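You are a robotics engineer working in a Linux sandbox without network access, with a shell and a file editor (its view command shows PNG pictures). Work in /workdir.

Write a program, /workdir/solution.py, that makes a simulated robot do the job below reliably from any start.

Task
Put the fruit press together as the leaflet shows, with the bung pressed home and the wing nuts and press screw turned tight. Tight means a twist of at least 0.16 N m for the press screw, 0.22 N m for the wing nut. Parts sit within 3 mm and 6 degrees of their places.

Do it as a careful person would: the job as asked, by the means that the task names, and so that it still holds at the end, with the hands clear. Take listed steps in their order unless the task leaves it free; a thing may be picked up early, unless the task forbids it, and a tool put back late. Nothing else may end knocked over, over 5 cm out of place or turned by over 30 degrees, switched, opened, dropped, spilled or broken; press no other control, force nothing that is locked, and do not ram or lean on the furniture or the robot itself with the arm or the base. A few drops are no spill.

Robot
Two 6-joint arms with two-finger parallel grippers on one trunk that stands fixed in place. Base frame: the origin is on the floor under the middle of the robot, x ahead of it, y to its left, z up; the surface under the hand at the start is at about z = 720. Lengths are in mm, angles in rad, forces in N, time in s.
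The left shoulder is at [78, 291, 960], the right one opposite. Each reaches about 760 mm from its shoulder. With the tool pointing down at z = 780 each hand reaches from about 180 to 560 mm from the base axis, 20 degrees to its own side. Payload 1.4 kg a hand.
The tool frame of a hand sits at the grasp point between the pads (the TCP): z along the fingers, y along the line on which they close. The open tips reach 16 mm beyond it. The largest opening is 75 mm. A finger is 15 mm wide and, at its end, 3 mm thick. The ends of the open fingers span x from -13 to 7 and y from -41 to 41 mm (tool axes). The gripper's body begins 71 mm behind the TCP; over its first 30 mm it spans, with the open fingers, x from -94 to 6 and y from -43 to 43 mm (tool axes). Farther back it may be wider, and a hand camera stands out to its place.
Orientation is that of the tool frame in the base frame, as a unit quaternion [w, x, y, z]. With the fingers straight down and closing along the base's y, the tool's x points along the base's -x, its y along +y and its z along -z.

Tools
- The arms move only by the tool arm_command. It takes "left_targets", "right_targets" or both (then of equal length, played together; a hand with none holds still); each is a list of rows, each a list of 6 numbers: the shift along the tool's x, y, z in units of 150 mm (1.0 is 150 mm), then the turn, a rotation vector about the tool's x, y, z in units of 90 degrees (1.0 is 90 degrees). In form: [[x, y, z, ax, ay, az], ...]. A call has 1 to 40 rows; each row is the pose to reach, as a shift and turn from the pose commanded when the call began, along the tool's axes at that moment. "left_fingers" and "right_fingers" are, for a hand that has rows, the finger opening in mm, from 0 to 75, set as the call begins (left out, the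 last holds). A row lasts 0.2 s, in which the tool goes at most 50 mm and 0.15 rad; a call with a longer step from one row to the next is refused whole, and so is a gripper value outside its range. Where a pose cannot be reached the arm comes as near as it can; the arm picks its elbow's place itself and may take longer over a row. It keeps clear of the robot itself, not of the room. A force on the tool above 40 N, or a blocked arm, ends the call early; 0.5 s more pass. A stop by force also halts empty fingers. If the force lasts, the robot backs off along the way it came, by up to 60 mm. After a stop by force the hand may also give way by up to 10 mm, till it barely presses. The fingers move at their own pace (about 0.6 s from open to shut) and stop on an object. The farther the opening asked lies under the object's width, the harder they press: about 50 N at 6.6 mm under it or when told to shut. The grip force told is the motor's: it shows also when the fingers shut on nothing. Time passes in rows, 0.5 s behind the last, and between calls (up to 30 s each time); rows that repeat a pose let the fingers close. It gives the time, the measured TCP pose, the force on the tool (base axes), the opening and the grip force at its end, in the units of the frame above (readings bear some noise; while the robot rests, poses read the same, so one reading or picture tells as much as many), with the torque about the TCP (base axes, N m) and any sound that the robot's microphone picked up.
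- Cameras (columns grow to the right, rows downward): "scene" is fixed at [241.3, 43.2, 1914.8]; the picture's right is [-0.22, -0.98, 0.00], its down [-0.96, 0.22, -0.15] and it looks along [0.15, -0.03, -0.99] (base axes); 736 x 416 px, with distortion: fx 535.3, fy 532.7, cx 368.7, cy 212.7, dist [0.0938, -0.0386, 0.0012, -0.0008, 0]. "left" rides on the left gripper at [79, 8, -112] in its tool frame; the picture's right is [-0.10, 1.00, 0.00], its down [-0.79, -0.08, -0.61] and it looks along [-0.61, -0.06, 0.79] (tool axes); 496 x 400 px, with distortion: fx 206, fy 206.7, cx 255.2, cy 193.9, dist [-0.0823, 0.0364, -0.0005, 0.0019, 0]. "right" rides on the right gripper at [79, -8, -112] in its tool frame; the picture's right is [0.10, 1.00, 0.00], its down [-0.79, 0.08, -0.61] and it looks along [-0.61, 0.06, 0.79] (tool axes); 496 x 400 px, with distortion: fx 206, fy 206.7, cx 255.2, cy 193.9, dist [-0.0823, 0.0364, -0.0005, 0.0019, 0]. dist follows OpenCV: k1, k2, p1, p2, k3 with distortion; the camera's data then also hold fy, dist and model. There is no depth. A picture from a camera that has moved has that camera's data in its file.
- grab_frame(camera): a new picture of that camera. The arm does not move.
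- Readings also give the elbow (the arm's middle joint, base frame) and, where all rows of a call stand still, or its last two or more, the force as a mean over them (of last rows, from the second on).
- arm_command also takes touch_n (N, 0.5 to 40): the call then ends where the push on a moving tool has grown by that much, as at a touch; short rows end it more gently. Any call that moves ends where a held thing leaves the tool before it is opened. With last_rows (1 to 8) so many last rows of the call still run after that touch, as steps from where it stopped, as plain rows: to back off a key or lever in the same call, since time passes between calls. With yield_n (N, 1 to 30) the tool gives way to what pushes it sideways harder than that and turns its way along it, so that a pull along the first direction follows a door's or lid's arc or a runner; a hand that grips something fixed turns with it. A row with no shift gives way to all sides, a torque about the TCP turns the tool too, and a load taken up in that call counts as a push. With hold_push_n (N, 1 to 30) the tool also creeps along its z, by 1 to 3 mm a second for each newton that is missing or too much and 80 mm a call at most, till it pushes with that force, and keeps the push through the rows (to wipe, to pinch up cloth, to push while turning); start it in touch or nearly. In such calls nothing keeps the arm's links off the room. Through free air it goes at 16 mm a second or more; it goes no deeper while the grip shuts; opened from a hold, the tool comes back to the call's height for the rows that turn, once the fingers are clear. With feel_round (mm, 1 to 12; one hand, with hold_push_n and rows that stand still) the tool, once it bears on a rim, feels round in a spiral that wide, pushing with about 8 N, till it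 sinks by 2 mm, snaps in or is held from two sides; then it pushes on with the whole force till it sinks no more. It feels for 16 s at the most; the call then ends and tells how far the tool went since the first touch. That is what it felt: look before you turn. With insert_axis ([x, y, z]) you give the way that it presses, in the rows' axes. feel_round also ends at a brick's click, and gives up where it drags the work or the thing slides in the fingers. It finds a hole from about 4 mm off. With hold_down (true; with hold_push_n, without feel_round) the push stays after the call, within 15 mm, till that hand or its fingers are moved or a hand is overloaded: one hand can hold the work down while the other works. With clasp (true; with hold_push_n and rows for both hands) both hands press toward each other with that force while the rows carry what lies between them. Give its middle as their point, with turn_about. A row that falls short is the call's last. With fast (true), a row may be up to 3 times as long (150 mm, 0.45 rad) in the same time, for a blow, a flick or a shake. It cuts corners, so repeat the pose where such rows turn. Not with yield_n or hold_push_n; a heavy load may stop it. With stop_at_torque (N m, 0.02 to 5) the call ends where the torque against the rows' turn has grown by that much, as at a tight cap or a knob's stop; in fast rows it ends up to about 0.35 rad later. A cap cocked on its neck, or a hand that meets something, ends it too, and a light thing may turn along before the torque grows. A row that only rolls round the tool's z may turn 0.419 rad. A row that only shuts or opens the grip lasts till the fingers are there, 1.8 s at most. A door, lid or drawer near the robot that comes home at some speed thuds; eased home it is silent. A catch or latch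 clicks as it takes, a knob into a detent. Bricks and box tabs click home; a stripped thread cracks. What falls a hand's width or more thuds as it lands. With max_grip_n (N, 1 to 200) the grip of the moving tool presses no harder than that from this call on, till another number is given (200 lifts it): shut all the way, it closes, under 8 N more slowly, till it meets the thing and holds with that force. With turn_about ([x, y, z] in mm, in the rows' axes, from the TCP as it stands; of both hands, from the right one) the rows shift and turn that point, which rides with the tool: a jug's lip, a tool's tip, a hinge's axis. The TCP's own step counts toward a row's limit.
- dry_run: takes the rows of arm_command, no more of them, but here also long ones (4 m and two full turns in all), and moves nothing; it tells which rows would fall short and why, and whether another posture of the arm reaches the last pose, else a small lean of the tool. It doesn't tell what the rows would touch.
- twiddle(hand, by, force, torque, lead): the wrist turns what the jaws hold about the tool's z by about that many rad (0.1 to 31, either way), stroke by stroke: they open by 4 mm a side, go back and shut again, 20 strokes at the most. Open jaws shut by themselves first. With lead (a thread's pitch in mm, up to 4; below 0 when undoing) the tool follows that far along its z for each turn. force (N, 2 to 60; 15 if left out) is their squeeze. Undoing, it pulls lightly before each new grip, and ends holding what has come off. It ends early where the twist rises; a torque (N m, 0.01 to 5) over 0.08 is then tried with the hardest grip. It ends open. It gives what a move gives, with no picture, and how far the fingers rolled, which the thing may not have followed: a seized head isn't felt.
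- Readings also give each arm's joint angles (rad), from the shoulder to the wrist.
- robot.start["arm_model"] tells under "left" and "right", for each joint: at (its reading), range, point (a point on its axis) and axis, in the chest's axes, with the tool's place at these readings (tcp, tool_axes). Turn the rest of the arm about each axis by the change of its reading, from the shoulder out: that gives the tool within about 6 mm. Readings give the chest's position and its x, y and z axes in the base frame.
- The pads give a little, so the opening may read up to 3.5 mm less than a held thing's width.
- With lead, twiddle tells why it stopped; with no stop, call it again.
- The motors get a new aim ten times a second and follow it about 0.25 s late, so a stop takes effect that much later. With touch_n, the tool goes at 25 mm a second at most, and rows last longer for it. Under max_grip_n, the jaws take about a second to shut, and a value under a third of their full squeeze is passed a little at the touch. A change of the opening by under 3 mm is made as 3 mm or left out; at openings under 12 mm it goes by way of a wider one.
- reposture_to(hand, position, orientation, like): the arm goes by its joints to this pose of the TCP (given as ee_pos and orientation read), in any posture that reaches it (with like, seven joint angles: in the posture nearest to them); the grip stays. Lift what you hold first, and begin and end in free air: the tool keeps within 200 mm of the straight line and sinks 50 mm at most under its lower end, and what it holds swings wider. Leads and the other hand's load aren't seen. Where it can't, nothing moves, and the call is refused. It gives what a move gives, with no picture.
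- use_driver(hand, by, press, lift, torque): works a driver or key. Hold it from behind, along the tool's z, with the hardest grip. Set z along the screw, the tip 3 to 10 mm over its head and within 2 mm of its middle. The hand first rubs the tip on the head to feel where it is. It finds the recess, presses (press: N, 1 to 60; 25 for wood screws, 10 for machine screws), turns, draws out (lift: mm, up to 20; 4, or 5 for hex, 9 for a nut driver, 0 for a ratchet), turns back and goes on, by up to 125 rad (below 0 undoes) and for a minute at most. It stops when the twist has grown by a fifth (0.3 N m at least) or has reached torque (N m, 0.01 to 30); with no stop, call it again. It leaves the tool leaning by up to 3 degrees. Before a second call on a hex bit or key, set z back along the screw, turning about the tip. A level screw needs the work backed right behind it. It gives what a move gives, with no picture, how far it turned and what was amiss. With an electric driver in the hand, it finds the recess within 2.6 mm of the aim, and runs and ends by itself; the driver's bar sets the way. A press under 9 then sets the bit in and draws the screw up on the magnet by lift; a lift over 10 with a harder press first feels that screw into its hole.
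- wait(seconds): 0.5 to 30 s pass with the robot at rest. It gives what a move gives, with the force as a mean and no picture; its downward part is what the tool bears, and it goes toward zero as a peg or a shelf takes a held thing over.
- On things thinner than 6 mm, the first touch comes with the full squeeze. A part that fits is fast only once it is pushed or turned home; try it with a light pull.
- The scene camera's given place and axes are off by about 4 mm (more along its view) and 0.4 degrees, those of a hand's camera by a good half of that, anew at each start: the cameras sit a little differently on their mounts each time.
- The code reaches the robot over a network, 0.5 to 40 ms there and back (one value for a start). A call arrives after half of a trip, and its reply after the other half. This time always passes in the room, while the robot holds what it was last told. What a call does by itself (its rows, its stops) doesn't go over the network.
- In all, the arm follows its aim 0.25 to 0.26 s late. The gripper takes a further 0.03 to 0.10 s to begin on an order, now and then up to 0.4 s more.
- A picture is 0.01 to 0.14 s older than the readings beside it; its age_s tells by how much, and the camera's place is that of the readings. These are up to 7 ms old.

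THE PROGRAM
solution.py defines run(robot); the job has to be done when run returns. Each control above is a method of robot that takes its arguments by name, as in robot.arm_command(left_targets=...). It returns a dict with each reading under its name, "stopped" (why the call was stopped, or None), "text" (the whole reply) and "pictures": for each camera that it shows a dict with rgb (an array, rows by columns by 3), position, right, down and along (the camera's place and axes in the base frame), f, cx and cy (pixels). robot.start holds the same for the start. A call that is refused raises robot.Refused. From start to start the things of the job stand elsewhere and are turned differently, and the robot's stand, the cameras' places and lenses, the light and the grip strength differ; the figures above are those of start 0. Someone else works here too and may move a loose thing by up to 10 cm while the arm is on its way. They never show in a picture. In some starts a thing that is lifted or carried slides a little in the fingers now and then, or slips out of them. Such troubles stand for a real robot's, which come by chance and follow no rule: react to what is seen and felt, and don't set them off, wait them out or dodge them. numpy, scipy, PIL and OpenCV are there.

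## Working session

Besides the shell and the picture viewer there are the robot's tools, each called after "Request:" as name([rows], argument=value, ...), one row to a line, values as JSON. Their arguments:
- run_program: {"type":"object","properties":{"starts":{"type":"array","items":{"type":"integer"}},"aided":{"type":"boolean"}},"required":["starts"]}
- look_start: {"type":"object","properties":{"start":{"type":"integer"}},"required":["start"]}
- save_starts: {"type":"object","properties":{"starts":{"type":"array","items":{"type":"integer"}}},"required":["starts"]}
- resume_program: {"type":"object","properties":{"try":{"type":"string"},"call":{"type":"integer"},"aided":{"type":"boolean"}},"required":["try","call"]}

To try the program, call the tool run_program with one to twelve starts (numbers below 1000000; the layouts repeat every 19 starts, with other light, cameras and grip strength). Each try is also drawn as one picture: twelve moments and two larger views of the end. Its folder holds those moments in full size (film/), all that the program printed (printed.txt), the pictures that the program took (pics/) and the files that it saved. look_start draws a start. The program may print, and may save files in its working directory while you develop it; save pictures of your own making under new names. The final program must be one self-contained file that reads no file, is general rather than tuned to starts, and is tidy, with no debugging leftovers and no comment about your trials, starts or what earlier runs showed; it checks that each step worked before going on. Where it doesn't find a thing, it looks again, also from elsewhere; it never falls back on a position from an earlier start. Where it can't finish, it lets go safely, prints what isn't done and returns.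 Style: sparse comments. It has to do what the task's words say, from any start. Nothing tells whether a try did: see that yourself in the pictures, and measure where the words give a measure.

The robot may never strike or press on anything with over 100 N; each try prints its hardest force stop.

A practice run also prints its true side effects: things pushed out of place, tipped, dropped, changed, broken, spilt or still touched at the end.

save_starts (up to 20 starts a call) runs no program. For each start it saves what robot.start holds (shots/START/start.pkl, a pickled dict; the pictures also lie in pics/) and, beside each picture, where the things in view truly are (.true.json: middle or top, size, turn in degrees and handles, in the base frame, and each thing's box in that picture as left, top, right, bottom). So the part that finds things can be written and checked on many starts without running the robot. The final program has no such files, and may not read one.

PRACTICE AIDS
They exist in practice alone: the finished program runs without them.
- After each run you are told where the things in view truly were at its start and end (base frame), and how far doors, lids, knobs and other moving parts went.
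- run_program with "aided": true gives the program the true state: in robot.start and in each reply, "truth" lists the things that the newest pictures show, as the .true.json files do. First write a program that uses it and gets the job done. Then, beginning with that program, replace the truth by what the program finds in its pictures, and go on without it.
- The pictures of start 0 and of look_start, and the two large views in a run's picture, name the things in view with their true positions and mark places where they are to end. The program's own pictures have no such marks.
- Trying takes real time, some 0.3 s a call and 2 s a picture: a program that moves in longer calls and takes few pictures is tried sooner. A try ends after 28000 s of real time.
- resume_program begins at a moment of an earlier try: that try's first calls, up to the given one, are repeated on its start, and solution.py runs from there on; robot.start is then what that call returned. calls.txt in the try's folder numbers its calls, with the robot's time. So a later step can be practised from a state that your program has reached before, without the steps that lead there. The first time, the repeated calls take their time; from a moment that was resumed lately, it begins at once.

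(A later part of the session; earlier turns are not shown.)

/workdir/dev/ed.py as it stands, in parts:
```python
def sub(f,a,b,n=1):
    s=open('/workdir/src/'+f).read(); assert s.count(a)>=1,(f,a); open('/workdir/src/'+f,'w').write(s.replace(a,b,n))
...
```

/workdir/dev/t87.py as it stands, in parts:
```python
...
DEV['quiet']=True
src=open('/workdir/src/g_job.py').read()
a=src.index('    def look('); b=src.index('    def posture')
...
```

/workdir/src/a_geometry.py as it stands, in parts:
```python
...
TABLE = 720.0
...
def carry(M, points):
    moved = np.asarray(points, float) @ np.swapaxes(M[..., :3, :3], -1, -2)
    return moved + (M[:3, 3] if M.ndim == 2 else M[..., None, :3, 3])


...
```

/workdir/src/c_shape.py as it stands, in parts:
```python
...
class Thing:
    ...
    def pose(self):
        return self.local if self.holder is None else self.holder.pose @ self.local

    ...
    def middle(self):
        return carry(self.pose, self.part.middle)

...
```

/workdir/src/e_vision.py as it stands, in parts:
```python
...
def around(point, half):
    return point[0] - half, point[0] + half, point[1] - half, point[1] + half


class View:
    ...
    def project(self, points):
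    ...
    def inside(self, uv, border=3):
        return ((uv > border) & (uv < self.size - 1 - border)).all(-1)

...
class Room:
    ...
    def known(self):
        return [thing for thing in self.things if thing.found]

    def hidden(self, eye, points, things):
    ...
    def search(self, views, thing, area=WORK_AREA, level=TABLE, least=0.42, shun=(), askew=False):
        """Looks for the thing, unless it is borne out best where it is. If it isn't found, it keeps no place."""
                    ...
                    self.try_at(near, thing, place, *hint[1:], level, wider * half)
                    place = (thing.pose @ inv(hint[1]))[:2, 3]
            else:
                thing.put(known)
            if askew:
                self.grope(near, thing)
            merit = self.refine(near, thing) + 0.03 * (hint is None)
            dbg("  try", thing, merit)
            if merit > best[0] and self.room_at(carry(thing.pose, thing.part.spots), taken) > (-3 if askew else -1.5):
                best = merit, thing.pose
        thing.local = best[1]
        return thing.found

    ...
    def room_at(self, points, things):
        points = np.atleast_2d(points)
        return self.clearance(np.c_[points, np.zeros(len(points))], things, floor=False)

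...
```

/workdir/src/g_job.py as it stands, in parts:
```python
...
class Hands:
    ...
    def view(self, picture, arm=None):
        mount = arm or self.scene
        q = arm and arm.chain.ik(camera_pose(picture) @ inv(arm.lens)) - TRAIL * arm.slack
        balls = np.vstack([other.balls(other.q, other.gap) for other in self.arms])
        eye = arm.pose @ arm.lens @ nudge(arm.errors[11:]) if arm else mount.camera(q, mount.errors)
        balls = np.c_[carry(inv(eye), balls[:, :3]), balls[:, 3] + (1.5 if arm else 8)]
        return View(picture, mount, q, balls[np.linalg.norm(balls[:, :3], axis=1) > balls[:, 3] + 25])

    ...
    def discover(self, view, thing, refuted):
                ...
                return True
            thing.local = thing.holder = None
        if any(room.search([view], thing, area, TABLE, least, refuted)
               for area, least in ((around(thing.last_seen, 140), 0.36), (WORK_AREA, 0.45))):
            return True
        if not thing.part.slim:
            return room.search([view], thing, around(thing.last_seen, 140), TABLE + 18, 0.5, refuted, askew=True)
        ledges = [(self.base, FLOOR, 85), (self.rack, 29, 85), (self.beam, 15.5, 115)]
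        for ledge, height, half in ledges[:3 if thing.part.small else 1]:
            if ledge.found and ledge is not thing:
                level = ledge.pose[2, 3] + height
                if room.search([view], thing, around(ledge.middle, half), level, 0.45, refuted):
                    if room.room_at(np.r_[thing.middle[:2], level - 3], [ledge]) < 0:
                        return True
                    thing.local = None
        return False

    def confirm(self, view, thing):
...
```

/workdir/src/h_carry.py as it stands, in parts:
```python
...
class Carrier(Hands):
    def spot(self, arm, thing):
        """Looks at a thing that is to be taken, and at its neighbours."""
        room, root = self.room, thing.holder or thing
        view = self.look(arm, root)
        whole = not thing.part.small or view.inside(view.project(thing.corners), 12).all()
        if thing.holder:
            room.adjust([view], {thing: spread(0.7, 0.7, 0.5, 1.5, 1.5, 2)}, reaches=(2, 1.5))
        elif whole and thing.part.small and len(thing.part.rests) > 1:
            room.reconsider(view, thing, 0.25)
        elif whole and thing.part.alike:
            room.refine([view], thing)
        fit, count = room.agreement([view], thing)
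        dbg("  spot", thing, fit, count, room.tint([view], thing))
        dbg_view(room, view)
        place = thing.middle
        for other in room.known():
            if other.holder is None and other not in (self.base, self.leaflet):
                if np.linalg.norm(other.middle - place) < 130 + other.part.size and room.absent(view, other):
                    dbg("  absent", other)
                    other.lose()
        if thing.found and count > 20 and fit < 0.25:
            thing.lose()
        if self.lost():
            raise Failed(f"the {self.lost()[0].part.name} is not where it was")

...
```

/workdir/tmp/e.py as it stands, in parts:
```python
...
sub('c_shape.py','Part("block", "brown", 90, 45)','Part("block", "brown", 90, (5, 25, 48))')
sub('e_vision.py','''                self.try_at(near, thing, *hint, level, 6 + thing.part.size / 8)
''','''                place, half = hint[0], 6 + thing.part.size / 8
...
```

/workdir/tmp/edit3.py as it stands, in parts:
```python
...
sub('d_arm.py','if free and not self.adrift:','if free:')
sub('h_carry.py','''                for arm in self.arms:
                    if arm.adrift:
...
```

View /workdir/tmp/a.png

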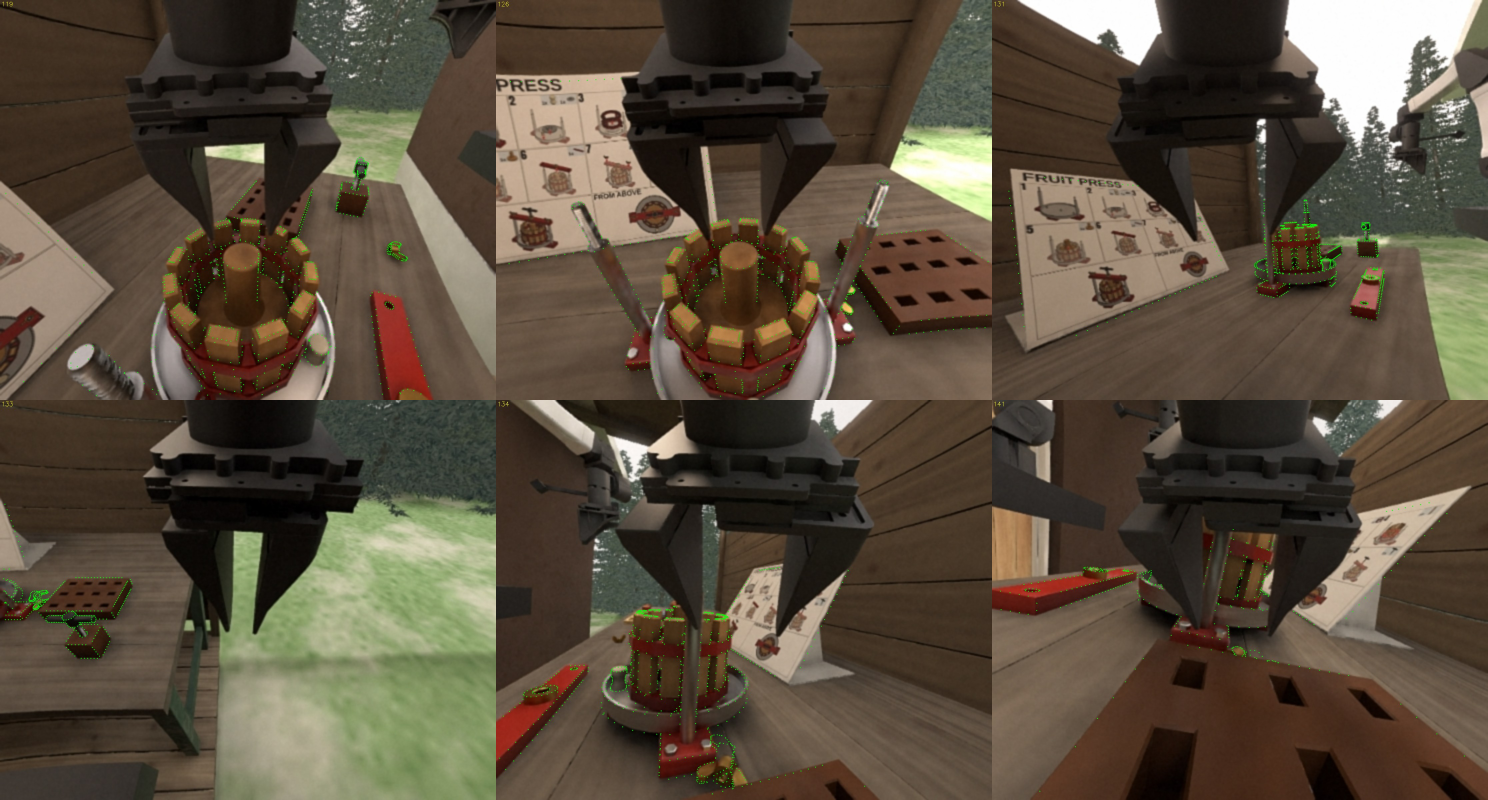

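```bash
cd /workdir; cp -r src tmp/src_069; PYTHONPATH=dev python3 - <<'E'
from ed import *
sub('h_carry.py','''        whole = not thing.part.small or view.inside(view.project(thing.corners), 12).all()
''','''        hidden = room.hidden(view.eye, carry(thing.pose, thing.part.spots), [other for other in room.known() if other is not thing])
        whole = not thing.part.small or view.inside(view.project(thing.corners), 12).all() and hidden.mean() < 0.5
''')
sub('e_vision.py','''            if merit > best[0] and self.room_at(carry(thing.pose, thing.part.spots), taken) > (-3 if askew else -1.5):
''','''            afloat = thing.part.slim and level > TABLE and self.room_at(np.r_[thing.middle[:2], level - 3], taken) >= 0
            if merit > best[0] and not afloat and self.room_at(carry(thing.pose, thing.part.spots), taken) > (-3 if askew else -1.5):
''')
sub('g_job.py','''        for ledge, height, half in ledges[:3 if thing.part.small else 1]:
            if ledge.found and ledge is not thing:
                level = ledge.pose[2, 3] + height
                if room.search([view], thing, around(ledge.middle, half), level, 0.45, refuted):
                    if room.room_at(np.r_[thing.middle[:2], level - 3], [ledge]) < 0:
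                        return True
                    thing.local = None
        return False
''','''        return any(ledge.found and room.search([view], thing, around(ledge.middle, half), ledge.pose[2, 3] + height, 0.45, refuted)
                   for ledge, height, half in ledges[:3 if thing.part.small else 1])
''')
E
cat src/c_shape.py | sed -n 1,356p
```

```text
# ---------------------------------------------------------------- the parts

class Part:
    """A part's edges for the cameras, its solids that hide things, its bulk and its holds."""

    def __init__(self, name, colour, period, face, weight=0.0):
        self.name, self.colour, self.period, self.weight = name, colour, period, weight
        self.points, self.tangents, self.cones, self.solids = [], [], [], []
        self.bulk, self.holds, self.pinches, self.twists, self.pitch = [], [], [], [], 0.0
        self.alike, self.telltale = [], np.zeros((0, 3))
        self.rocks = self.skews = False
        self.rests = [(np.eye(4), period, face)]
        self.frame = np.eye(4)

    def line(self, a, b, n):
        a, b = carry(self.frame, [a, b])
        self.points.append(a + np.outer(spaced(n), b - a))
        self.tangents.append(np.tile(unit(b - a), (n, 1)))

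    def loop(self, corners, n):
        for a, b, k in zip(corners, np.roll(corners, -1, 0), np.resize(n, len(corners))):
            self.line(a, b, k)

    def circle(self, z, r, n, x=0.0, y=0.0):
        ring = ngon(1, n, 0.1)
        self.points.append(carry(self.frame, at_height(ring * r + [x, y], z)))
        self.tangents.append(at_height(ring[:, ::-1] * [-1, 1], 0) @ self.frame[:3, :3].T)

    def solid(self, outline, z0, z1, top=None):
        top = outline if top is None else top
        self.solids.append(carry(self.frame, np.r_[at_height(outline, z0), at_height(top, z1)]))

    def prism(self, outline, z0, z1, around, upright):
        self.solid(outline, z0, z1)
        self.loop(at_height(outline, z0), around)
        self.loop(at_height(outline, z1), around)
        for corner in outline:
            self.line([*corner, z0], [*corner, z1], upright)

    def cone(self, z0, z1, r0, r1, n, x=0.0, y=0.0):
        self.solid(ngon(r0, 16) + [x, y], z0, z1, ngon(r1, 16) + [x, y])
        if n:
            self.cones.append((*carry(self.frame, [[x, y, z0], [x, y, z1]]), r0, r1, n))

    def box(self, w, h, z0, z1, x=0.0, y=0.0, corner=0.0, wall=1e3):
        centre = self.frame @ shift(x, y, (z0 + z1) / 2)
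        self.bulk.append((centre, (w / 2, h / 2, (z1 - z0) / 2, corner, wall)))

    def drum(self, r, z0, z1, x=0.0, y=0.0, wall=1e3):
        self.box(2 * r, 2 * r, z0, z1, x, y, r, wall)

    def rod(self, r, z0, z1, n, ends, x=0.0, y=0.0):
        self.cone(z0, z1, r, r, n, x, y)
        self.drum(r, z0, z1, x, y)
        for z, k in zip((z0, z1), ends):
            if k:
                self.circle(z, r, k, x, y)

    def slab(self, w, h, z0, z1, around, upright, x=0.0, y=0.0):
        self.prism(rect(w, h, x, y), z0, z1, around, upright)
        self.box(w, h, z0, z1, x, y)

    def hold(self, centre, yaws, width, cost=0.0):
        """The pads may close on centre, along each of these headings."""
        self.holds += [(self.frame @ pose(rz(yaw - 90), centre), width, cost) for yaw in yaws]

    def rest(self, R, period, face):
        """A way to lie on the table; face is the height at which it shows most."""
        corners = np.vstack(self.solids) @ R.T
        low, high = corners.min(0), corners.max(0)
        self.rests.append((pose(R, -np.r_[(low + high)[:2] / 2, low[2]]), period, face))

    def finish(self):
        self.points, self.tangents = np.vstack(self.points), np.vstack(self.tangents)
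        self.planes = [np.unique(ConvexHull(v).equations.round(4), axis=0) for v in self.solids]
        self.centres = np.array([(v.min(0) + v.max(0)) / 2 for v in self.solids])
        self.radii = np.array([np.linalg.norm(v - c, axis=1).max() for v, c in zip(self.solids, self.centres)])
        corners = np.vstack(self.solids)
        self.corners = corners[ConvexHull(corners).vertices]
        self.middle, self.halves = (corners.min(0) + corners.max(0)) / 2, np.ptp(corners, axis=0) / 2
        self.size = np.linalg.norm(corners - self.middle, axis=1).max()
        self.small, self.slim = bool(self.size < 30), np.sort(self.halves)[1] < 12
        self.broad = not self.slim and not self.pitch
        rng, areas = np.random.default_rng(0), np.array([ConvexHull(v).area for v in self.solids])
        picks = rng.choice(len(areas), 60, p=areas / areas.sum())
        self.spots = np.array([rng.dirichlet(np.full(len(self.solids[k]), 0.15)) @ self.solids[k] for k in picks])
        return self

    def edges(self, eye):
        """Edge points and directions, with the outlines of round parts as seen from eye."""
        points, tangents = [self.points], [self.tangents]
        for a, b, r0, r1, n in self.cones:
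            z = unit(b - a)
            height = (eye - a) @ z
            out = eye - a - height * z
            c = np.clip((r0 + (r1 - r0) * height / np.linalg.norm(b - a)) / np.linalg.norm(out), -1, 1)
            for side in (-1, 1):
                radial = c * unit(out) + side * np.sqrt(1 - c * c) * np.cross(z, unit(out))
                p, q = a + r0 * radial, b + r1 * radial
                points.append(p + np.outer(spaced(n), q - p))
                tangents.append(np.tile(unit(q - p), (n, 1)))
        return np.vstack(points), np.vstack(tangents)

    def hides(self, eye, points):
        sight = points - eye
        near = pierced(sight, self.centres - eye, self.radii)
        hidden = np.zeros(len(points), bool)
        for k in np.flatnonzero(near.any(0)):
            rays, planes = np.flatnonzero(near[:, k] & ~hidden), self.planes[k]
            rate = sight[rays] @ planes[:, :3].T
            t = -(planes[:, :3] @ eye + planes[:, 3] + 0.3) / np.where(np.abs(rate) < 1e-9, 1e-9, rate)
            enter = np.where(rate <= -1e-9, t, 0).max(1, initial=0)
            hidden[rays] = enter < np.where(rate > -1e-9, t, 1).min(1, initial=1)
        return hidden


def pierced(sight, centres, radii):
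    """Which lines of sight from the origin pass through which balls."""
    along = np.clip(unit(sight) @ centres.T, 0, np.linalg.norm(sight, axis=1)[:, None])
    return (centres ** 2).sum(1) + along * (along - 2 * unit(sight) @ centres.T) < radii ** 2


FLOOR, SHOULDER, BEAM_TOP, STUD_TOP = 26.0, 154.0, 169.5, 188.0
POST, PIN, DRAIN = 100.0, 73.0, -76.4
SLOTS = [pose(rz(15 + 30 * k)) @ shift(56) for k in range(12)]
POCKETS = [shift(44 * i, 42 * j, 4) for i in (-1, 0, 1) for j in (1.5, 0.5, -0.5, -1.5)]
AROUND = np.arange(0, 180, 15)


def make_base():
    base = Part("base", "steel", 360, 30)
    base.rod(92.4, 19, FLOOR, 0, (48, 0))
    base.circle(37.5, 92.4, 48)
    base.circle(37.5, 88.7, 48)
    base.drum(92.4, 18, 37.5, wall=4)
    outer, inner = ngon(92.4, 24), ngon(88.7, 24)
    for k in range(24):
        base.solid(np.array([outer[k], outer[k - 1], inner[k], inner[k - 1]]), FLOOR, 37.5)
    base.circle(FLOOR, 6.5, 16, x=DRAIN)
    for y in (-PIN, 0, PIN):
        base.rod(3.1, FLOOR, FLOOR + 17, 3, (0, 0), y=y)
    for side in (-1, 1):
        base.rod(7, 16.5, SHOULDER, 16, (0, 8), y=side * POST)
        base.cone(SHOULDER, STUD_TOP - 4, 4, 4, 5, y=side * POST)
        base.cone(STUD_TOP - 4, STUD_TOP, 4, 2.5, 1, y=side * POST)
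        base.circle(STUD_TOP, 2.5, 6, y=side * POST)
        base.drum(4, SHOULDER, STUD_TOP, y=side * POST)
        base.slab(46, 49.5, 0, 16.5, 6, 2, y=side * 94.75)
    base.slab(176, 41, 0, 15.5, [0, 6], 2)
    return base.finish()


def make_fingers():
    """The outline of the open fingers as the hand's camera sees it, in the tool frame."""
    fingers = Part("fingers", "black", 180, 0)
    fingers.solid(rect(100, 86, -44), -101, -71)
    for side in ([1, 1, 1], [1, -1, 1]):
        for a, b, n in (((8, 38.9, 12.5), (8, 42.3, -6.2), 6), ((8.7, 42.1, -12.4), (10.3, 52.8, -42.4), 8),
                        ((-15.4, 37.2, 0.4), (-44.5, 38.5, -37.1), 10), ((-5.4, 37.4, 12.7), (-13.7, 37.3, 2.7), 4),
                        ((-5.2, 37, 13.4), (6.9, 39, 17.7), 2)):
            fingers.line(np.multiply(a, side), np.multiply(b, side), n)
    return fingers.finish()


def make_leaflet():
    leaflet = Part("leaflet", "cream", 360, 0)
    leaflet.frame = pose(ry(30))
    leaflet.loop(np.array([[0, -210, 0], [0, 210, 0], [0, 210, 297], [0, -210, 297.0]]), [24, 16])
    for y, z in grid(np.arange(-175, 176, 70), [0, 100, 200]):
        leaflet.solid(rect(2, 76, 1, y), z - 4, z + 100)
    leaflet.box(60, 426, 0, 300, 28)
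    return leaflet.finish()


def make_rack():
    rack = Part("rack", "brown", 180, 29)
    rack.slab(131.6, 175.7, 0, 29, 16, 3)
    return rack.finish()


def make_block():
    block = Part("block", "brown", 90, (5, 25, 48))
    block.slab(51.6, 51.6, 0, 50, 6, 5)
    block.circle(50, 7.3, 8)
    return block.finish()


def make_stave():
    stave = Part("stave", "wood", 180, (8, 36, 64, 92))
    stave.slab(10, 20, 2, 96, [0, 2], 8)
    for z0, z1 in ((96, 98), (2, 0)):
        stave.solid(rect(10, 20), z0, z1, rect(7, 17))
        stave.loop(at_height(rect(7, 17), z1), 5)
    stave.box(7, 17, 0, 98)
    stave.hold((0, 0, 88), [90], 20)
    stave.hold((0, 0, 88), [0], 10)
    for x in (-2.5, 2.5):
        stave.hold((x, 0, 86), [90], 20, 0.5)
    stave.rest(ry(90), 180, 9)
    stave.rest(rx(90), 180, 15)
    return stave.finish()


def make_beam():
    beam = Part("cross beam", "red", 180, 14, 2.6)
    beam.slab(232, 32, 0, 15.5, [24, 4], 2)
    beam.rod(14.1, 15.5, 26, 1, (0, 20))
    beam.circle(26, 7.2, 12)
    for x in (-POST, POST):
        beam.circle(15.5, 4.6, 12, x=x)
    beam.hold((0, 0, 10), [90], 32)
    beam.pinches = [(shift(x, 0, 10), 32, abs(x) / 50) for x in (-85, -65, -45, -25, 25, 45, 65, 85)]
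    return beam.finish()


def make_cage():
    cage = Part("basket cage", "red", 180, 45, 2.6)
    slope = np.tan(np.radians(15))
    rib = np.array([[50.5, 10.7], [61.4, 10.7]])
    rib = np.r_[rib, (rib[::-1] * [1, -1]) @ rz(30)[:2, :2].T]
    for k in range(12):
        cage.frame = pose(rz(15 + 30 * k))
        for z0, z1 in ((0, 13), (59.7, 72)):
            cage.solid(rib, z0, z1)
            for a, b in ((47, 50.5), (61.4, 65.1)):
                cage.solid(np.array([[a, -a * slope], [a, a * slope], [b, b * slope], [b, -b * slope]]), z0, z1)
            for r, z in itertools.product((47, 65.1), (z0, z1)):
                cage.line([r, -r * slope, z], [r, r * slope, z], 2)
            cage.loop(at_height(rect(10.9, 21.4, 55.95), z1 - 0.5), [1, 2])
        if k % 3 == 2:
            cage.prism(rib, 13, 59.7, 0, 4)
        cage.hold((56, 0, 66), [0], 18.1)
    cage.frame, cage.alike, cage.skews = np.eye(4), list(pose(rz([30, 60, 90, 120, 150]))), True
    cage.drum(66.5, 0, 72, wall=19.5)
    for x in (-PIN, PIN):
        cage.rod(9, 0, 6, 0, (12, 12), x=x)
        cage.circle(6, 4.5, 12, x=x)
    lug = at_height(ngon(6.8, 12)[[-3, -2, -1, 0, 1, 2, 3]] + [PIN, 0], 6.5)
    cage.telltale = np.r_[lug, lug * [-1, -1, 1]]
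    return cage.finish()


def make_strainer():
    strainer = Part("strainer disc", "steel", 0, 4, 0.8)
    strainer.rod(45.3, 0, 3.4, 0, (0, 48))
    strainer.rod(17, 3.4, 20, 3, (20, 20))
    strainer.circle(20, 3.8, 10)
    strainer.hold((0, 0, 14), AROUND, 34)
    return strainer.finish()


def make_ram():
    ram = Part("press ram", "wood", 0, 15, 1.0)
    ram.rod(45.4, 0, 15.6, 2, (40, 40))
    ram.rod(14.8, 15.6, 88, 10, (0, 20))
    ram.hold((0, 0, 76), AROUND, 29.6)
    return ram.finish()


def make_bung():
    bung = Part("bung", "cream", 0, 12)
    profile = ((0, 4.8), (1.5, 6.1), (7.2, 6.1), (7.3, 9), (11, 9), (14.7, 7.2), (21.6, 7.2), (25.4, 9), (31.6, 9))
    for ((z0, r0), (z1, r1)), n in zip(zip(profile, profile[1:]), (0, 3, 0, 2, 2, 3, 2, 3)):
        bung.cone(z0, z1, r0, r1, n)
    for z, r, n in ((0, 4.8, 10), (7.2, 9, 14), (31.6, 8.6, 14)):
        bung.circle(z, r, n)
    bung.drum(6.1, 0, 7.2)
    bung.drum(9, 7.2, 31.6)
    bung.hold((0, 0, 27.5), AROUND, 18)
    bung.rests, bung.alike = [], [pose(rx(180), z * UP) for z in (31.6, 38.8)]
    bung.rest(ry(90), 360, 11)
    return bung.finish()


def make_nut():
    nut = Part("wing nut", "brass", 180, 12)
    nut.rod(8.4, 0, 11, 3, (14, 14))
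    nut.circle(0, 4.5, 8)
    nut.circle(11, 4.5, 8)
    wing = np.array([[9, 0.5], [20, 11], [20, 18], [17, 21], [12, 19.3], [7, 10.5]])
    for yaw in (0, 180):
        nut.frame = pose(rz(yaw) @ rx(90))
        nut.prism(wing, -1.8, 1.8, [5, 3, 2, 3, 4, 0], 0)
        nut.box(9, 16, -1.8, 1.8, 15.5, 13)
        nut.hold((0, 5.5, 5), [90], 11)
    nut.frame = np.eye(4)
    nut.hold((0, 0, 14.5), [0], 40)
    nut.alike, nut.rocks = list(pose(rz([-30, -15, 15, 30]))), True
    nut.twists, nut.pitch = [(pose(rz(90), 15 * UP), 40), (shift(z=9), 16.8)], 1.25
    nut.rest(rx(125), 360, 9)
    nut.rest(rx(90), 360, 10)
    return nut.finish()


def make_screw():
    screw = Part("press screw", "black", 180, 96, 1.0)
    screw.rod(4.7, 0, 24, 8, (8, 0))
    screw.rod(6, 24, 80, 6, (0, 0))
    screw.rod(10.8, 80, 102, 4, (16, 16))
    screw.hold((0, 0, 92), [90], 21.6)
    screw.hold((0, 0, 62), [0], 12, 3.0)
    screw.twists, screw.pitch = [(shift(z=92), 21.6)], 3.0
    for yaw in (0, 180):
        screw.frame = pose(rz(yaw) @ ry(90), (0, 0, 92.4))
        screw.rod(6.4, 10, 42, 8, (0, 10))
    screw.frame, screw.rests = np.eye(4), []
    screw.rest(rx(86), 360, 12)
    return screw.finish()


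class Thing:
    """A part in the room. It may ride on another thing or in a hand."""

    def __init__(self, part, local=None, holder=None):
        self.part, self.local, self.holder = part, local, holder
        self.last_seen = self.last_place = None
        self.sought = False

    @property
    def found(self):
        return self.local is not None and (not isinstance(self.holder, Thing) or self.holder.found)

    @property
    def pose(self):
        return self.local if self.holder is None else self.holder.pose @ self.local

    @property
    def resting(self):
        """Its pose, or the one from which it was taken."""
        return Thing(self.part, *self.last_place).pose if isinstance(self.holder, Arm) else self.pose

    @property
    def middle(self):
        return carry(self.pose, self.part.middle)

    @property
    def corners(self):
        return carry(self.pose, self.part.corners)

    def put(self, where, holder=None):
        self.holder = holder
        self.local = where if holder is None else inv(holder.pose) @ where

    def hand_to(self, holder, local):
        if not isinstance(self.holder, Arm):
            self.last_place = self.local, self.holder
        self.local, self.holder = local, holder

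    def lose(self):
        self.last_seen, self.sought = self.middle, False
        self.hand_to(None, None)

    def rides(self, other):
        return self is other or isinstance(self.holder, Thing) and self.holder.rides(other)
```

```bash
cd /workdir; ./build.sh final; python3 -m pyflakes solution.py 2>&1 | head; grep -n 'dbg\|print(' solution.py; cat src/a_geometry.py src/b_kinematics.py src/d_arm.py | grep -v '^ *dbg'
```

```text
2683 solution.py
python3.13: No module named pyflakes
2671:                print(f"While clearing off, {why}.")
2680:        print("The press is put together.")
2682:        print(f"Stopped, as {why}. Not done: {', '.join(STAGES[STAGES.index(stage):])}.")
"""Assembles the fruit press: bung, strainer, cage, staves, ram, beam, wing nuts, press screw."""
import contextlib
import copy
import functools
import itertools

import cv2
import numpy as np
from scipy.spatial import ConvexHull
from scipy.spatial.transform import Rotation

TABLE = 720.0
UP = np.array([0.0, 0.0, 1.0])


class Failed(Exception):
    """A step did not work."""


# ---------------------------------------------------------------- geometry

def turn(w):
    return Rotation.from_rotvec(w).as_matrix()


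def angle_axis(R):
    return Rotation.from_matrix(R).as_rotvec()


def rx(deg):
    return turn(np.multiply.outer(np.radians(deg), [1, 0, 0]))


def ry(deg):
    return turn(np.multiply.outer(np.radians(deg), [0, 1, 0]))


def rz(deg):
    return turn(np.multiply.outer(np.radians(deg), [0, 0, 1]))


def pose(R=np.eye(3), p=(0, 0, 0)):
    M = np.zeros(np.broadcast_shapes(np.shape(R)[:-2], np.shape(p)[:-1]) + (4, 4))
    M[..., :3, :3], M[..., :3, 3], M[..., 3, 3] = R, p, 1
    return M


def shift(x=0.0, y=0.0, z=0.0):
    return pose(p=(x, y, z))


def on_table(x, y, yaw=0.0, z=0.0):
    return pose(rz(yaw), (x, y, TABLE + z))


def inv(M):
    return np.linalg.inv(M)


def carry(M, points):
    moved = np.asarray(points, float) @ np.swapaxes(M[..., :3, :3], -1, -2)
    return moved + (M[:3, 3] if M.ndim == 2 else M[..., None, :3, 3])


def nudge(d):
    return pose(turn(d[..., 3:]), d[..., :3])


def offset(M):
    return np.concatenate([M[..., :3, 3], angle_axis(M[..., :3, :3])], -1)


def between(A, B, t):
    """The pose at the fraction t of the way from A to B."""
    return A @ nudge(np.multiply.outer(t, offset(inv(A) @ B)))


def unit(v):
    return v / np.maximum(np.linalg.norm(v, axis=-1, keepdims=True), 1e-12)


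def heading(v):
    return np.degrees(np.arctan2(v[1], v[0]))


def wrap(deg, period=360.0):
    return (deg + period / 2) % period - period / 2


def slant(M):
    return np.degrees(np.arccos(np.clip(M[2, 2], -1, 1)))


def pointing(yaw, tilt):
    """Fingers down, then leaned by tilt towards the heading yaw; they close level."""
    return rz(yaw) @ ry(-tilt) @ np.diag([-1.0, 1.0, -1.0])


def ngon(r, n, start=0.0):
    a = start + np.arange(n) * 2 * np.pi / n
    return r * np.c_[np.cos(a), np.sin(a)]


def rect(w, h, x=0.0, y=0.0):
    return np.array([[-w, -h], [w, -h], [w, h], [-w, h]]) / 2 + [x, y]


def at_height(xy, z):
    return np.c_[xy, np.full(len(xy), float(z))]


def skew(v):
    return np.cross(np.eye(3), np.asarray(v)[..., None, :])


def spaced(n):
    return (np.arange(n) + 0.5) / max(n, 1) * 0.8 + 0.1


def grid(*axes):
    return np.stack(np.meshgrid(*axes, indexing="ij"), -1).reshape(-1, len(axes))


def span(half, step):
    return np.linspace(-half, half, 2 * int(np.ceil(half / step)) + 1)


def displaced(M, d):
    """M shifted by d[:3] and turned about its origin by d[3:], in base axes."""
    return pose(turn(d[..., 3:]) @ M[:3, :3], M[:3, 3] + d[..., :3])


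def displacement(A, B):
    spin = angle_axis(B[..., :3, :3] @ np.swapaxes(A[..., :3, :3], -1, -2))
    return np.concatenate([B[..., :3, 3] - A[..., :3, 3], spin], -1)


def spread(x=0.0, y=0.0, z=0.0, ax=0.0, ay=0.0, az=0.0):
    """How far a pose may be off, in mm and degrees, as the columns of a matrix."""
    sizes = np.r_[x, y, z, np.radians([ax, ay, az])]
    return np.diag(sizes)[:, sizes > 0]


def spread_about(frame, M, **sizes):
    """The spread of the pose M, given along and about the axes of another frame."""
    R, lever = frame[:3, :3], skew(M[:3, 3] - frame[:3, 3])
    return np.block([[R, -lever @ R], [0 * R, R]]) @ spread(**sizes)


# ---------------------------------------------------------------- kinematics

JOINTS = [0, 1, 3, 4, 5, 6]
SWING_ACROSS = 1.22
UPRIGHT = np.array([0, 0, 0, 0, np.pi / 2, 0])


class Chain:
    """The arm's joints as the controller knows them."""

    def __init__(self, start, side):
        model = start["arm_model"][side]
        chest = np.round(start["chest position"], -1)
        self.zero = np.array(model["at"])[JOINTS]
        self.limits = np.array(model["range"])[JOINTS]
        self.limits[0, 1] = min(self.limits[0, 1], SWING_ACROSS)
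        self.points = np.array(model["point"])[JOINTS] + chest
        self.axes = unit(np.array(model["axis"])[JOINTS])
        R = Rotation.from_matrix(np.array(model["tool_axes"]).T).as_matrix()
        self.tool = pose(R, np.array(model["tcp"]) + chest)
        self.cross = skew(self.axes)
        self.cross2 = self.cross @ self.cross
        tool, points, axes = self.frames(UPRIGHT)
        self.shoulder = np.r_[points[0, :2], points[1, 2]]
        self.hand = np.sign(axes[0, 2])
        self.lead = points[1, 0] - points[0, 0]
        self.links = np.linalg.norm(np.diff(points[1:4], axis=0), axis=1)
        self.crook = np.arctan2(*(points[3] - points[2])[::2])
        self.neck = points[4, 2] - points[3, 2]
        self.wrist = np.array([points[3, 0] - tool[0, 3], 0, points[4, 2] - tool[2, 3], 1])

    def frames(self, q):
        """Tool pose, joint points and joint axes, for any stack of joint readings."""
        d = (np.asarray(q) - self.zero)[..., None, None]
        steps = np.eye(3) + np.sin(d) * self.cross + (1 - np.cos(d)) * self.cross2
        R, p = np.broadcast_to(np.eye(3), steps.shape[:-3] + (3, 3)), 0.0
        points, axes = [], []
        for j in range(6):
            points.append(R @ self.points[j] + p)
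            axes.append(R @ self.axes[j])
            R = R @ steps[..., j, :, :]
            p = points[-1] - R @ self.points[j]
        return pose(R, p) @ self.tool, np.stack(points, -2), np.stack(axes, -2)

    def fk(self, q):
        return self.frames(q)[0]

    def jacobian(self, q, point=None):
        M, points, axes = self.frames(q)
        point = M[..., :3, 3] if point is None else point
        lever = np.cross(axes, point[..., None, :] - points)
        return np.swapaxes(np.concatenate([lever, axes], -1), -1, -2)

    def ik(self, goals):
        """Joint angles for a stack of tool poses; out of reach, the elbow is bent the wrong way."""
        wx, wy, wz = np.moveaxis((goals @ self.wrist)[..., :3] - self.shoulder, -1, 0)
        swing = np.arctan2(wy, wx)
        c, s = np.cos(swing)[..., None], np.sin(swing)[..., None]
        out = c * goals[..., 0, :3] + s * goals[..., 1, :3]
        side = c * goals[..., 1, :3] - s * goals[..., 0, :3]
        pitch = np.arctan2(-out[..., 2], -goals[..., 2, 2]) + np.pi
        r = np.hypot(wx, wy) - self.lead - self.neck * np.sin(pitch)
        h = wz - self.neck * np.cos(pitch)
        a, b = self.links
        fold = (r * r + h * h - a * a - b * b) / (2 * a * b)
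        bend = np.arccos(np.clip(fold, -1, 1))
        lift = np.arctan2(r, h) - np.arctan2(b * np.sin(bend), a + b * np.cos(bend))
        elbow = bend - self.crook - np.maximum(fold - 1, 0)
        yaw = np.pi / 2 - self.hand * np.arcsin(np.clip(side[..., 2], -1, 1))
        roll = self.hand * np.arctan2(side[..., 0], side[..., 1])
        return np.stack([self.hand * swing, lift, elbow, pitch - lift - elbow, yaw, roll], -1)

    def loads(self, q):
        """The weight of the hand and the links as a torque on each joint, N m."""
        M, points, axes = self.frames(q)
        shoulder, elbow, wrist = (points[..., j, :] for j in (1, 2, 3))
        masses = ((0.35, (M @ (-44, 0, -165, 1))[..., :3], 6), (0.6, (M @ (-40, 0, -95, 1))[..., :3], 6),
                  (0.4, wrist, 3), (0.9, (elbow + wrist) / 2, 3), (1.3, (shoulder + elbow) / 2, 2))
        return sum(-9.81e-3 * kg * np.cross(axes, centre[..., None, :] - points)[..., 2] * (np.arange(6) < joints)
                   for kg, centre, joints in masses)


# ---------------------------------------------------------------- the arms

STIFFNESS = np.array([80.0, 80.0, 80.0, 9.5, 9.5, 9.5])
FRICTION = np.radians([0.38, 0.42, 0.42, 0.61, 0.68, 0.65])
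# Angles for each N m of load: the friction that it adds, and by how much the motors overbear it.
RUB = np.radians([0.107, 0.107, 0.107, 0.55, 0.8, 0.7])
YIELD = np.radians([0, 0.018, 0.035, 0.05, 0.64, 0])
TRAIL = np.radians([0.2, 0.07, 0.03, 0.04, 0.1, 0.06])
PLAY = np.radians([0, 0, 0, 0.13, 0.12, 0.2])
FLEX = np.radians([0, 0, 0, 0.42, 0, 0])
DROOP = np.radians([0, 0.3, 0.1, 0, 0, 0])
TRUNK = np.array([162.0, 440.0, 935.0])


def finger_balls():
    """x, y, z and radius, with y from the pad."""
    balls = []
    for z in (14.5, 11, 7, 3, -2, -8, -15, -24, -35, -47):
        r = np.interp(-z, [-16, 0, 20, 40, 55], [2.6, 5, 12, 20, 26]) / 2
        far = np.interp(-z, [-16, 0, 18, 35, 48], [-5, -15, -35, -60, -94])
        n = min(int((8 - far) / (2 * r)) + 1, 5)
        balls += [(x, r, z, r) for x in np.linspace(far + r, 8 - r, n)]
    return np.array(balls)


FINGER = np.r_[finger_balls(), [(x, 17, -68, 15) for x in (-80, -55, -30, -5)]]
PALM = np.array([(x, y, -74, 15) for x in (-80, -55, -30, -5) for y in (-32, -11, 11, 32)]
                + [(-44, 0, z, 33) for z in (-105, -130, -155)])


def camera_pose(picture):
    axes = np.array([picture["right"], picture["down"], picture["along"]]).T
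    return pose(Rotation.from_matrix(axes).as_matrix(), picture["position"])


class Mount:
    """The fixed camera's error of place, learnt from what it sees."""

    jitter = spread(0.05, 0.05, 0.05, 0.003, 0.003, 0.003)
    correction = np.eye(4)

    def __init__(self, picture):
        self.side = "scene"
        self.given = camera_pose(picture)
        self.errors, self.tone = np.zeros(6), None
        self.doubt = np.diag(np.r_[4, 4, 6, np.radians([0.3] * 3)] ** 2)

    def camera(self, q, errors):
        return displaced(self.given, errors)


class Arm:
    """An arm with soft joints. Its errors of stand, joints and camera are learnt from its pictures."""

    jitter = spread(0.8, 0.8, 0.8, 0.12, 0.12, 0.12)

    def __init__(self, robot, side):
        self.robot, self.side = robot, side
        self.sign = 1 if side == "left" else -1
        self.chain = Chain(robot.start, side)
        self.errors, self.doubt = np.radians(-0.75) * np.eye(17)[4], self.first_doubt()
        self.way, self.slack, self.sag = np.zeros(6), np.zeros(6), np.zeros(6)
        self.friction, self.heard = FRICTION.copy(), []
        self.note(robot.start)
        self.aim = self.motors.copy()
        self.lens = inv(self.chain.fk(self.motors)) @ camera_pose(robot.start["pictures"][side])
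        x, y, z = self.lens[:3, 3]
        self.stalk = np.array([(s * x, y, z - 9, 8) for s in (0, 0.2, 0.4, 0.6, 0.8)] + [(x + 8, y, z - 9, 17)])
        self.correction = np.eye(4)
        self.cargo, self.held_gap, self.held_at, self.held_as, self.mishaps = None, 0.0, None, None, 0
        self.aligned, self.tone, self.other = False, None, None

    def first_doubt(self):
        """The covariance of the errors. Their shifts of the tool cancel where it stands ahead of the shoulder."""
        ahead, angles = np.array([430.0, 0, -110]), [5, 8, 9, 10]
        levers = self.chain.jacobian(self.chain.ik(pose(pointing(0, 0), self.chain.shoulder + ahead)))[:3]
        sizes = np.r_[2, 2, 2.5, np.radians([0.35, 0.35, 0.35, 0.15, 0.25, 2.4, 1.6, 2.6]), 2, 2, 2, np.radians([0.15] * 3)]
        causes = np.diag(sizes)
        causes[:3, angles] = -np.c_[np.cross(UP, ahead), levers[:, 3:]] * sizes[angles]
        return causes @ causes.T

    def note(self, reply):
        q = np.array(reply[self.side + "_joint angles"])[JOINTS]
        J, rounding = self.chain.jacobian(q)[:3], reply[self.side + "_ee_pos"] - self.chain.fk(q)[:3, 3]
        self.motors = q + J.T @ np.linalg.solve(J @ J.T + 5e3 * np.eye(3), rounding)
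        self.gap, self.squeeze = reply[self.side + "_finger_gap"], reply[self.side + "_gripper_force"]
        self.force = np.array(reply.get(self.side + "_mean force", reply[self.side + "_contact_force"]))
        self.torque = np.array(reply[self.side + "_ft_torque"])
        self.heard += [reply["heard"]] if reply.get("heard") else []

    @property
    def q(self):
        return self.motors - TRAIL * self.slack

    @property
    def pose(self):
        return self.tool(self.q)

    @property
    def foot(self):
        """The middle of the underside of the held thing, in the tool frame."""
        return self.cargo.local[:3, 3]

    def stand(self, errors):
        centre = pose(p=self.chain.shoulder)
        return centre @ nudge(errors[:6]) @ inv(centre)

    def bend(self, q, errors):
        load = self.chain.loads(q)
        return np.r_[0, errors[6:11]] + DROOP + FLEX * load + PLAY * np.tanh(load / 0.05)

    def camera(self, q, errors):
        return self.stand(errors) @ self.chain.fk(q + self.bend(q, errors)) @ self.lens @ nudge(errors[11:])

    def tool(self, q):
        return self.correction @ self.stand(self.errors) @ self.chain.fk(q + self.bend(q, self.errors))

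    def solve(self, goals, exact=True):
        links = self.chain.ik(inv(self.correction @ self.stand(self.errors)) @ goals)
        q = links - np.r_[0, self.errors[6:11]]
        for _ in range(2 * exact):
            q = links - self.bend(q, self.errors)
        return q

    def elbow_room(self, q):
        """How far the elbow is from nearly straight, both as it reads and as it really is."""
        swing, bend = self.chain.hand * q[..., 0], q[..., 2] + self.chain.crook
        farther = (self.errors[0] * np.cos(swing) + self.errors[1] * np.sin(swing)) * (1 / self.chain.links).sum()
        return np.minimum(bend, np.arccos(np.clip(np.cos(bend) + farther, -1, 1))) - 0.18

    def margin(self, q):
        """The least angle left to a joint's end."""
        low, high = self.chain.limits.T
        return np.minimum(np.minimum(q - low, high - q).min(-1), self.elbow_room(q))

    def hand_balls(self, gap):
        """Balls that fill the hand, in the tool frame, for one or more openings."""
        half = np.asarray(gap, float)[..., None, None] / 2
        finger = FINGER + half * [0, 1, 0, 0]
        fixed = np.broadcast_to(np.r_[PALM, self.stalk], finger.shape[:-2] + (len(PALM) + len(self.stalk), 4))
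        return np.concatenate([finger, finger * [1, -1, 1, 1], fixed], -2)

    def link_balls(self, q):
        _, points, axes = self.chain.frames(q)
        shoulder, elbow, wrist, yaw, roll = (points[..., j, :] for j in range(1, 6))
        motor = yaw + 0.8 * axes[..., 4, :] * ((yaw - roll) * axes[..., 4, :]).sum(-1, keepdims=True)
        centres = [a + t * (b - a) for a, b in ((shoulder, elbow), (elbow, wrist)) for t in (0.2, 0.4, 0.6, 0.8, 1)]
        centres = carry(self.stand(self.errors), np.stack(centres + [(wrist + yaw) / 2, motor, roll], -2))
        return np.concatenate([centres, np.full(centres.shape[:-1] + (1,), 42.0)], -1)

    def balls(self, q, gap, tools=None):
        hand = self.hand_balls(gap)
        centres = carry(self.tool(q) if tools is None else tools, hand[..., :3])
        radii = np.broadcast_to(hand[..., 3:], centres.shape[:-1] + (1,))
        return np.concatenate([np.concatenate([centres, radii], -1), self.link_balls(q)], -2)

    def trunk_room(self, q):
        """How far the hand and the forearm keep from the robot's trunk, as the controller reckons it."""
        balls = np.delete(self.balls(q, self.gap, self.chain.fk(q)), np.s_[-13:-8], -2)
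        return ((np.abs(balls[..., :3]) - TRUNK).max(-1) - balls[..., 3]).min(-1)

    def send(self, aims, fingers=None, **options):
        """Plays joint aims as rows."""
        poses, aims = [self.chain.fk(self.aim)], np.clip(aims, *(self.chain.limits + [0.01, -0.01]).T)
        for goal in self.chain.fk(aims):
            step = offset(inv(poses[-1]) @ goal)
            n = int(max(np.linalg.norm(step[:3]) / 48, np.linalg.norm(step[3:]) / 0.145)) + 1
            poses += list(between(poses[-1], goal, np.arange(1, n + 1) / n))
        if fingers is not None:
            options[self.side + "_fingers"] = float(np.clip(fingers, 0, 75))
        for i in range(0, len(poses) - 1, 40):
            rows = offset(inv(poses[i]) @ np.array(poses[i + 1:i + 41])) / np.repeat([150, np.pi / 2], 3)
            try:
                reply = self.robot.arm_command(**{self.side + "_targets": rows.tolist()}, **options)
            except self.robot.Refused:
                reply = {"stopped": True}
            if reply["stopped"] or any("reach" in key for key in reply):
                self.reset()
                self.other.reset()
                raise Failed("the arm was stopped")
            self.note(reply)
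        self.aim = aims[-1]

    def reset(self):
        """A stop drops the aims of both arms. This gives the arm a known aim again, where it is."""
        self.note(self.robot.wait(seconds=0.5))
        self.aim, self.way = self.motors.copy(), np.zeros(6)
        here = self.chain.fk(self.aim)
        with contextlib.suppress(self.robot.Refused):
            self.note(self.robot.reposture_to(
                hand=self.side, position=here[:3, 3].tolist(), like=np.insert(self.aim, 2, 0).tolist(),
                orientation=np.roll(Rotation.from_matrix(here[:3, :3]).as_quat(), 1).tolist()))

    def strain(self, path, point, force):
        """By how much the joints' aims must lead for a point of the tool to bear on something."""
        levers = self.chain.jacobian(path, carry(self.chain.fk(path), [point])[:, 0])
        return (1e-3 * np.asarray(force)[..., None] * levers[:, :3]).sum(1) / STIFFNESS

    def follow(self, path, push=None, free=True, rest=1, **options):
        """Goes through joint poses, one a row, leading the joints by their friction, the load and the push."""
        path = np.array(path)
        strain = self.strain(path, *push) if push else np.zeros_like(path)
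        if self.cargo:
            strain += self.strain(path, carry(self.cargo.local, self.cargo.part.middle), self.cargo.part.weight * UP)
        path, strain = (np.r_[rows, [rows[-1]] * rest] for rows in (path, strain))
        before, loads = self.motors, self.chain.loads(path)
        aims = path + self.sag + strain - YIELD * loads
        leads = self.friction + TRAIL + RUB * np.abs(strain * STIFFNESS - loads)
        for aim, lead, step in zip(aims, leads, np.diff(path, axis=0, prepend=[self.q])):
            self.way = np.clip(self.way + step / 0.001, -1, 1)
            aim += self.way * lead
        recent = np.r_[[self.q], path][-rest - 6:]
        travelled = np.abs(recent[-1] - recent[0]) > 0.015
        self.send(aims, **options)
        self.slack = np.where(travelled, self.way, np.clip(self.slack + (self.motors - before) / TRAIL, -1, 1))
        if free:
            short = np.clip(path[-1] - self.q, -0.015, 0.015) * (np.abs(self.way) > 0.99)
            self.sag = np.clip(0.9 * self.sag + 0.3 * short, -0.012, 0.012)
            self.friction += 0.06 * travelled * self.way * short

    def sweep(self, corners, pace=40.0, **options):
        """Goes through corners in joint space, easing in and out."""
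        corners = np.array([self.q, *corners])
        fine = np.vstack([np.linspace(a, b, 12, endpoint=False) for a, b in zip(corners, corners[1:])] + [corners[-1:]])
        poses = self.chain.fk(fine)
        steps = offset(inv(poses[:-1]) @ poses[1:])
        rows = np.maximum(np.linalg.norm(steps[:, :3], axis=1), 300 * np.linalg.norm(steps[:, 3:], axis=1)) / pace
        length = np.r_[0, np.cumsum(rows + 1e-9)]
        n = int(length[-1] + 2.5)
        speed = np.minimum(1, np.minimum((np.arange(n) + 1) / 2, (n - np.arange(n)) / 3.5))
        marks = np.cumsum(speed) / speed.sum() * length[-1]
        self.follow(np.transpose([np.interp(marks, length, joint) for joint in fine.T]), **options)

    def line(self, goal, pace=12.0, **options):
        """Goes straight to the goal, but keeps within reach and off the trunk."""
        n = 4 + int(6 * np.linalg.norm(displacement(self.pose, goal)[3:]))
        poses = between(self.pose, goal, np.arange(1, n + 1) / n)
        inward = unit((self.chain.shoulder - goal[:3, 3]) * [1, 1, 0])
        for _ in range(80):
            path = self.solve(poses)
            far, near = self.elbow_room(path) < 0.03, self.trunk_room(path) < 0
            if not (far | near).any():
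                break
            poses[far, :3, 3] += inward
            poses[near, 0, 3] += 1
        self.sweep(np.clip(path, *self.chain.limits.T), pace, **options)

    def miss(self, goal, point=(0, 0, 0)):
        return carry(goal, point) - carry(self.pose, point)

    def settle(self, goal, within=0.8, point=(0, 0, 0), tries=4, free=True):
        """Creeps on till the point of the tool is where the goal has it."""
        for _ in range(tries):
            error = np.r_[self.miss(goal, point), displacement(self.pose, goal)[3:]] * np.repeat([1, 80], 3)
            if np.linalg.norm(error[:2]) < within and np.abs(error[2:]).max() < 2 * within:
                return
            J = self.chain.jacobian(self.q, carry(self.pose, point)) * np.repeat([1, 80], 3)[:, None]
            options = []
            for used in itertools.product((False, True), repeat=6):
                step = np.zeros(6)
                step[list(used)] = np.linalg.lstsq(J[:, list(used)], error, rcond=None)[0]
                left = ((error - J @ step) ** 2 @ [1, 1, 0.25, 1, 1, 1]
                        + (0.002 * J[:, list(used)]).T ** 2 @ [1, 1, 0.25, 1, 1, 1] @ np.ones(sum(used)))
                if self.margin(self.q + step) >= min(self.margin(self.q), 0.02):
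                    options.append((left, step))
            step = min(options, key=lambda option: option[0])[1]
            if not step.any():
                return
            self.way[step == 0] *= 0.5
            self.follow([self.q + step], free=free, rest=2)

    def relax(self, fingers=None, **options):
        """Takes the spring out of the joints."""
        self.way = np.zeros(6)
        self.send([self.motors + self.sag - YIELD * self.chain.loads(self.q)] * 2, fingers, **options)

    def fingers(self, opening, **options):
        self.send([self.aim], opening, **options)
```

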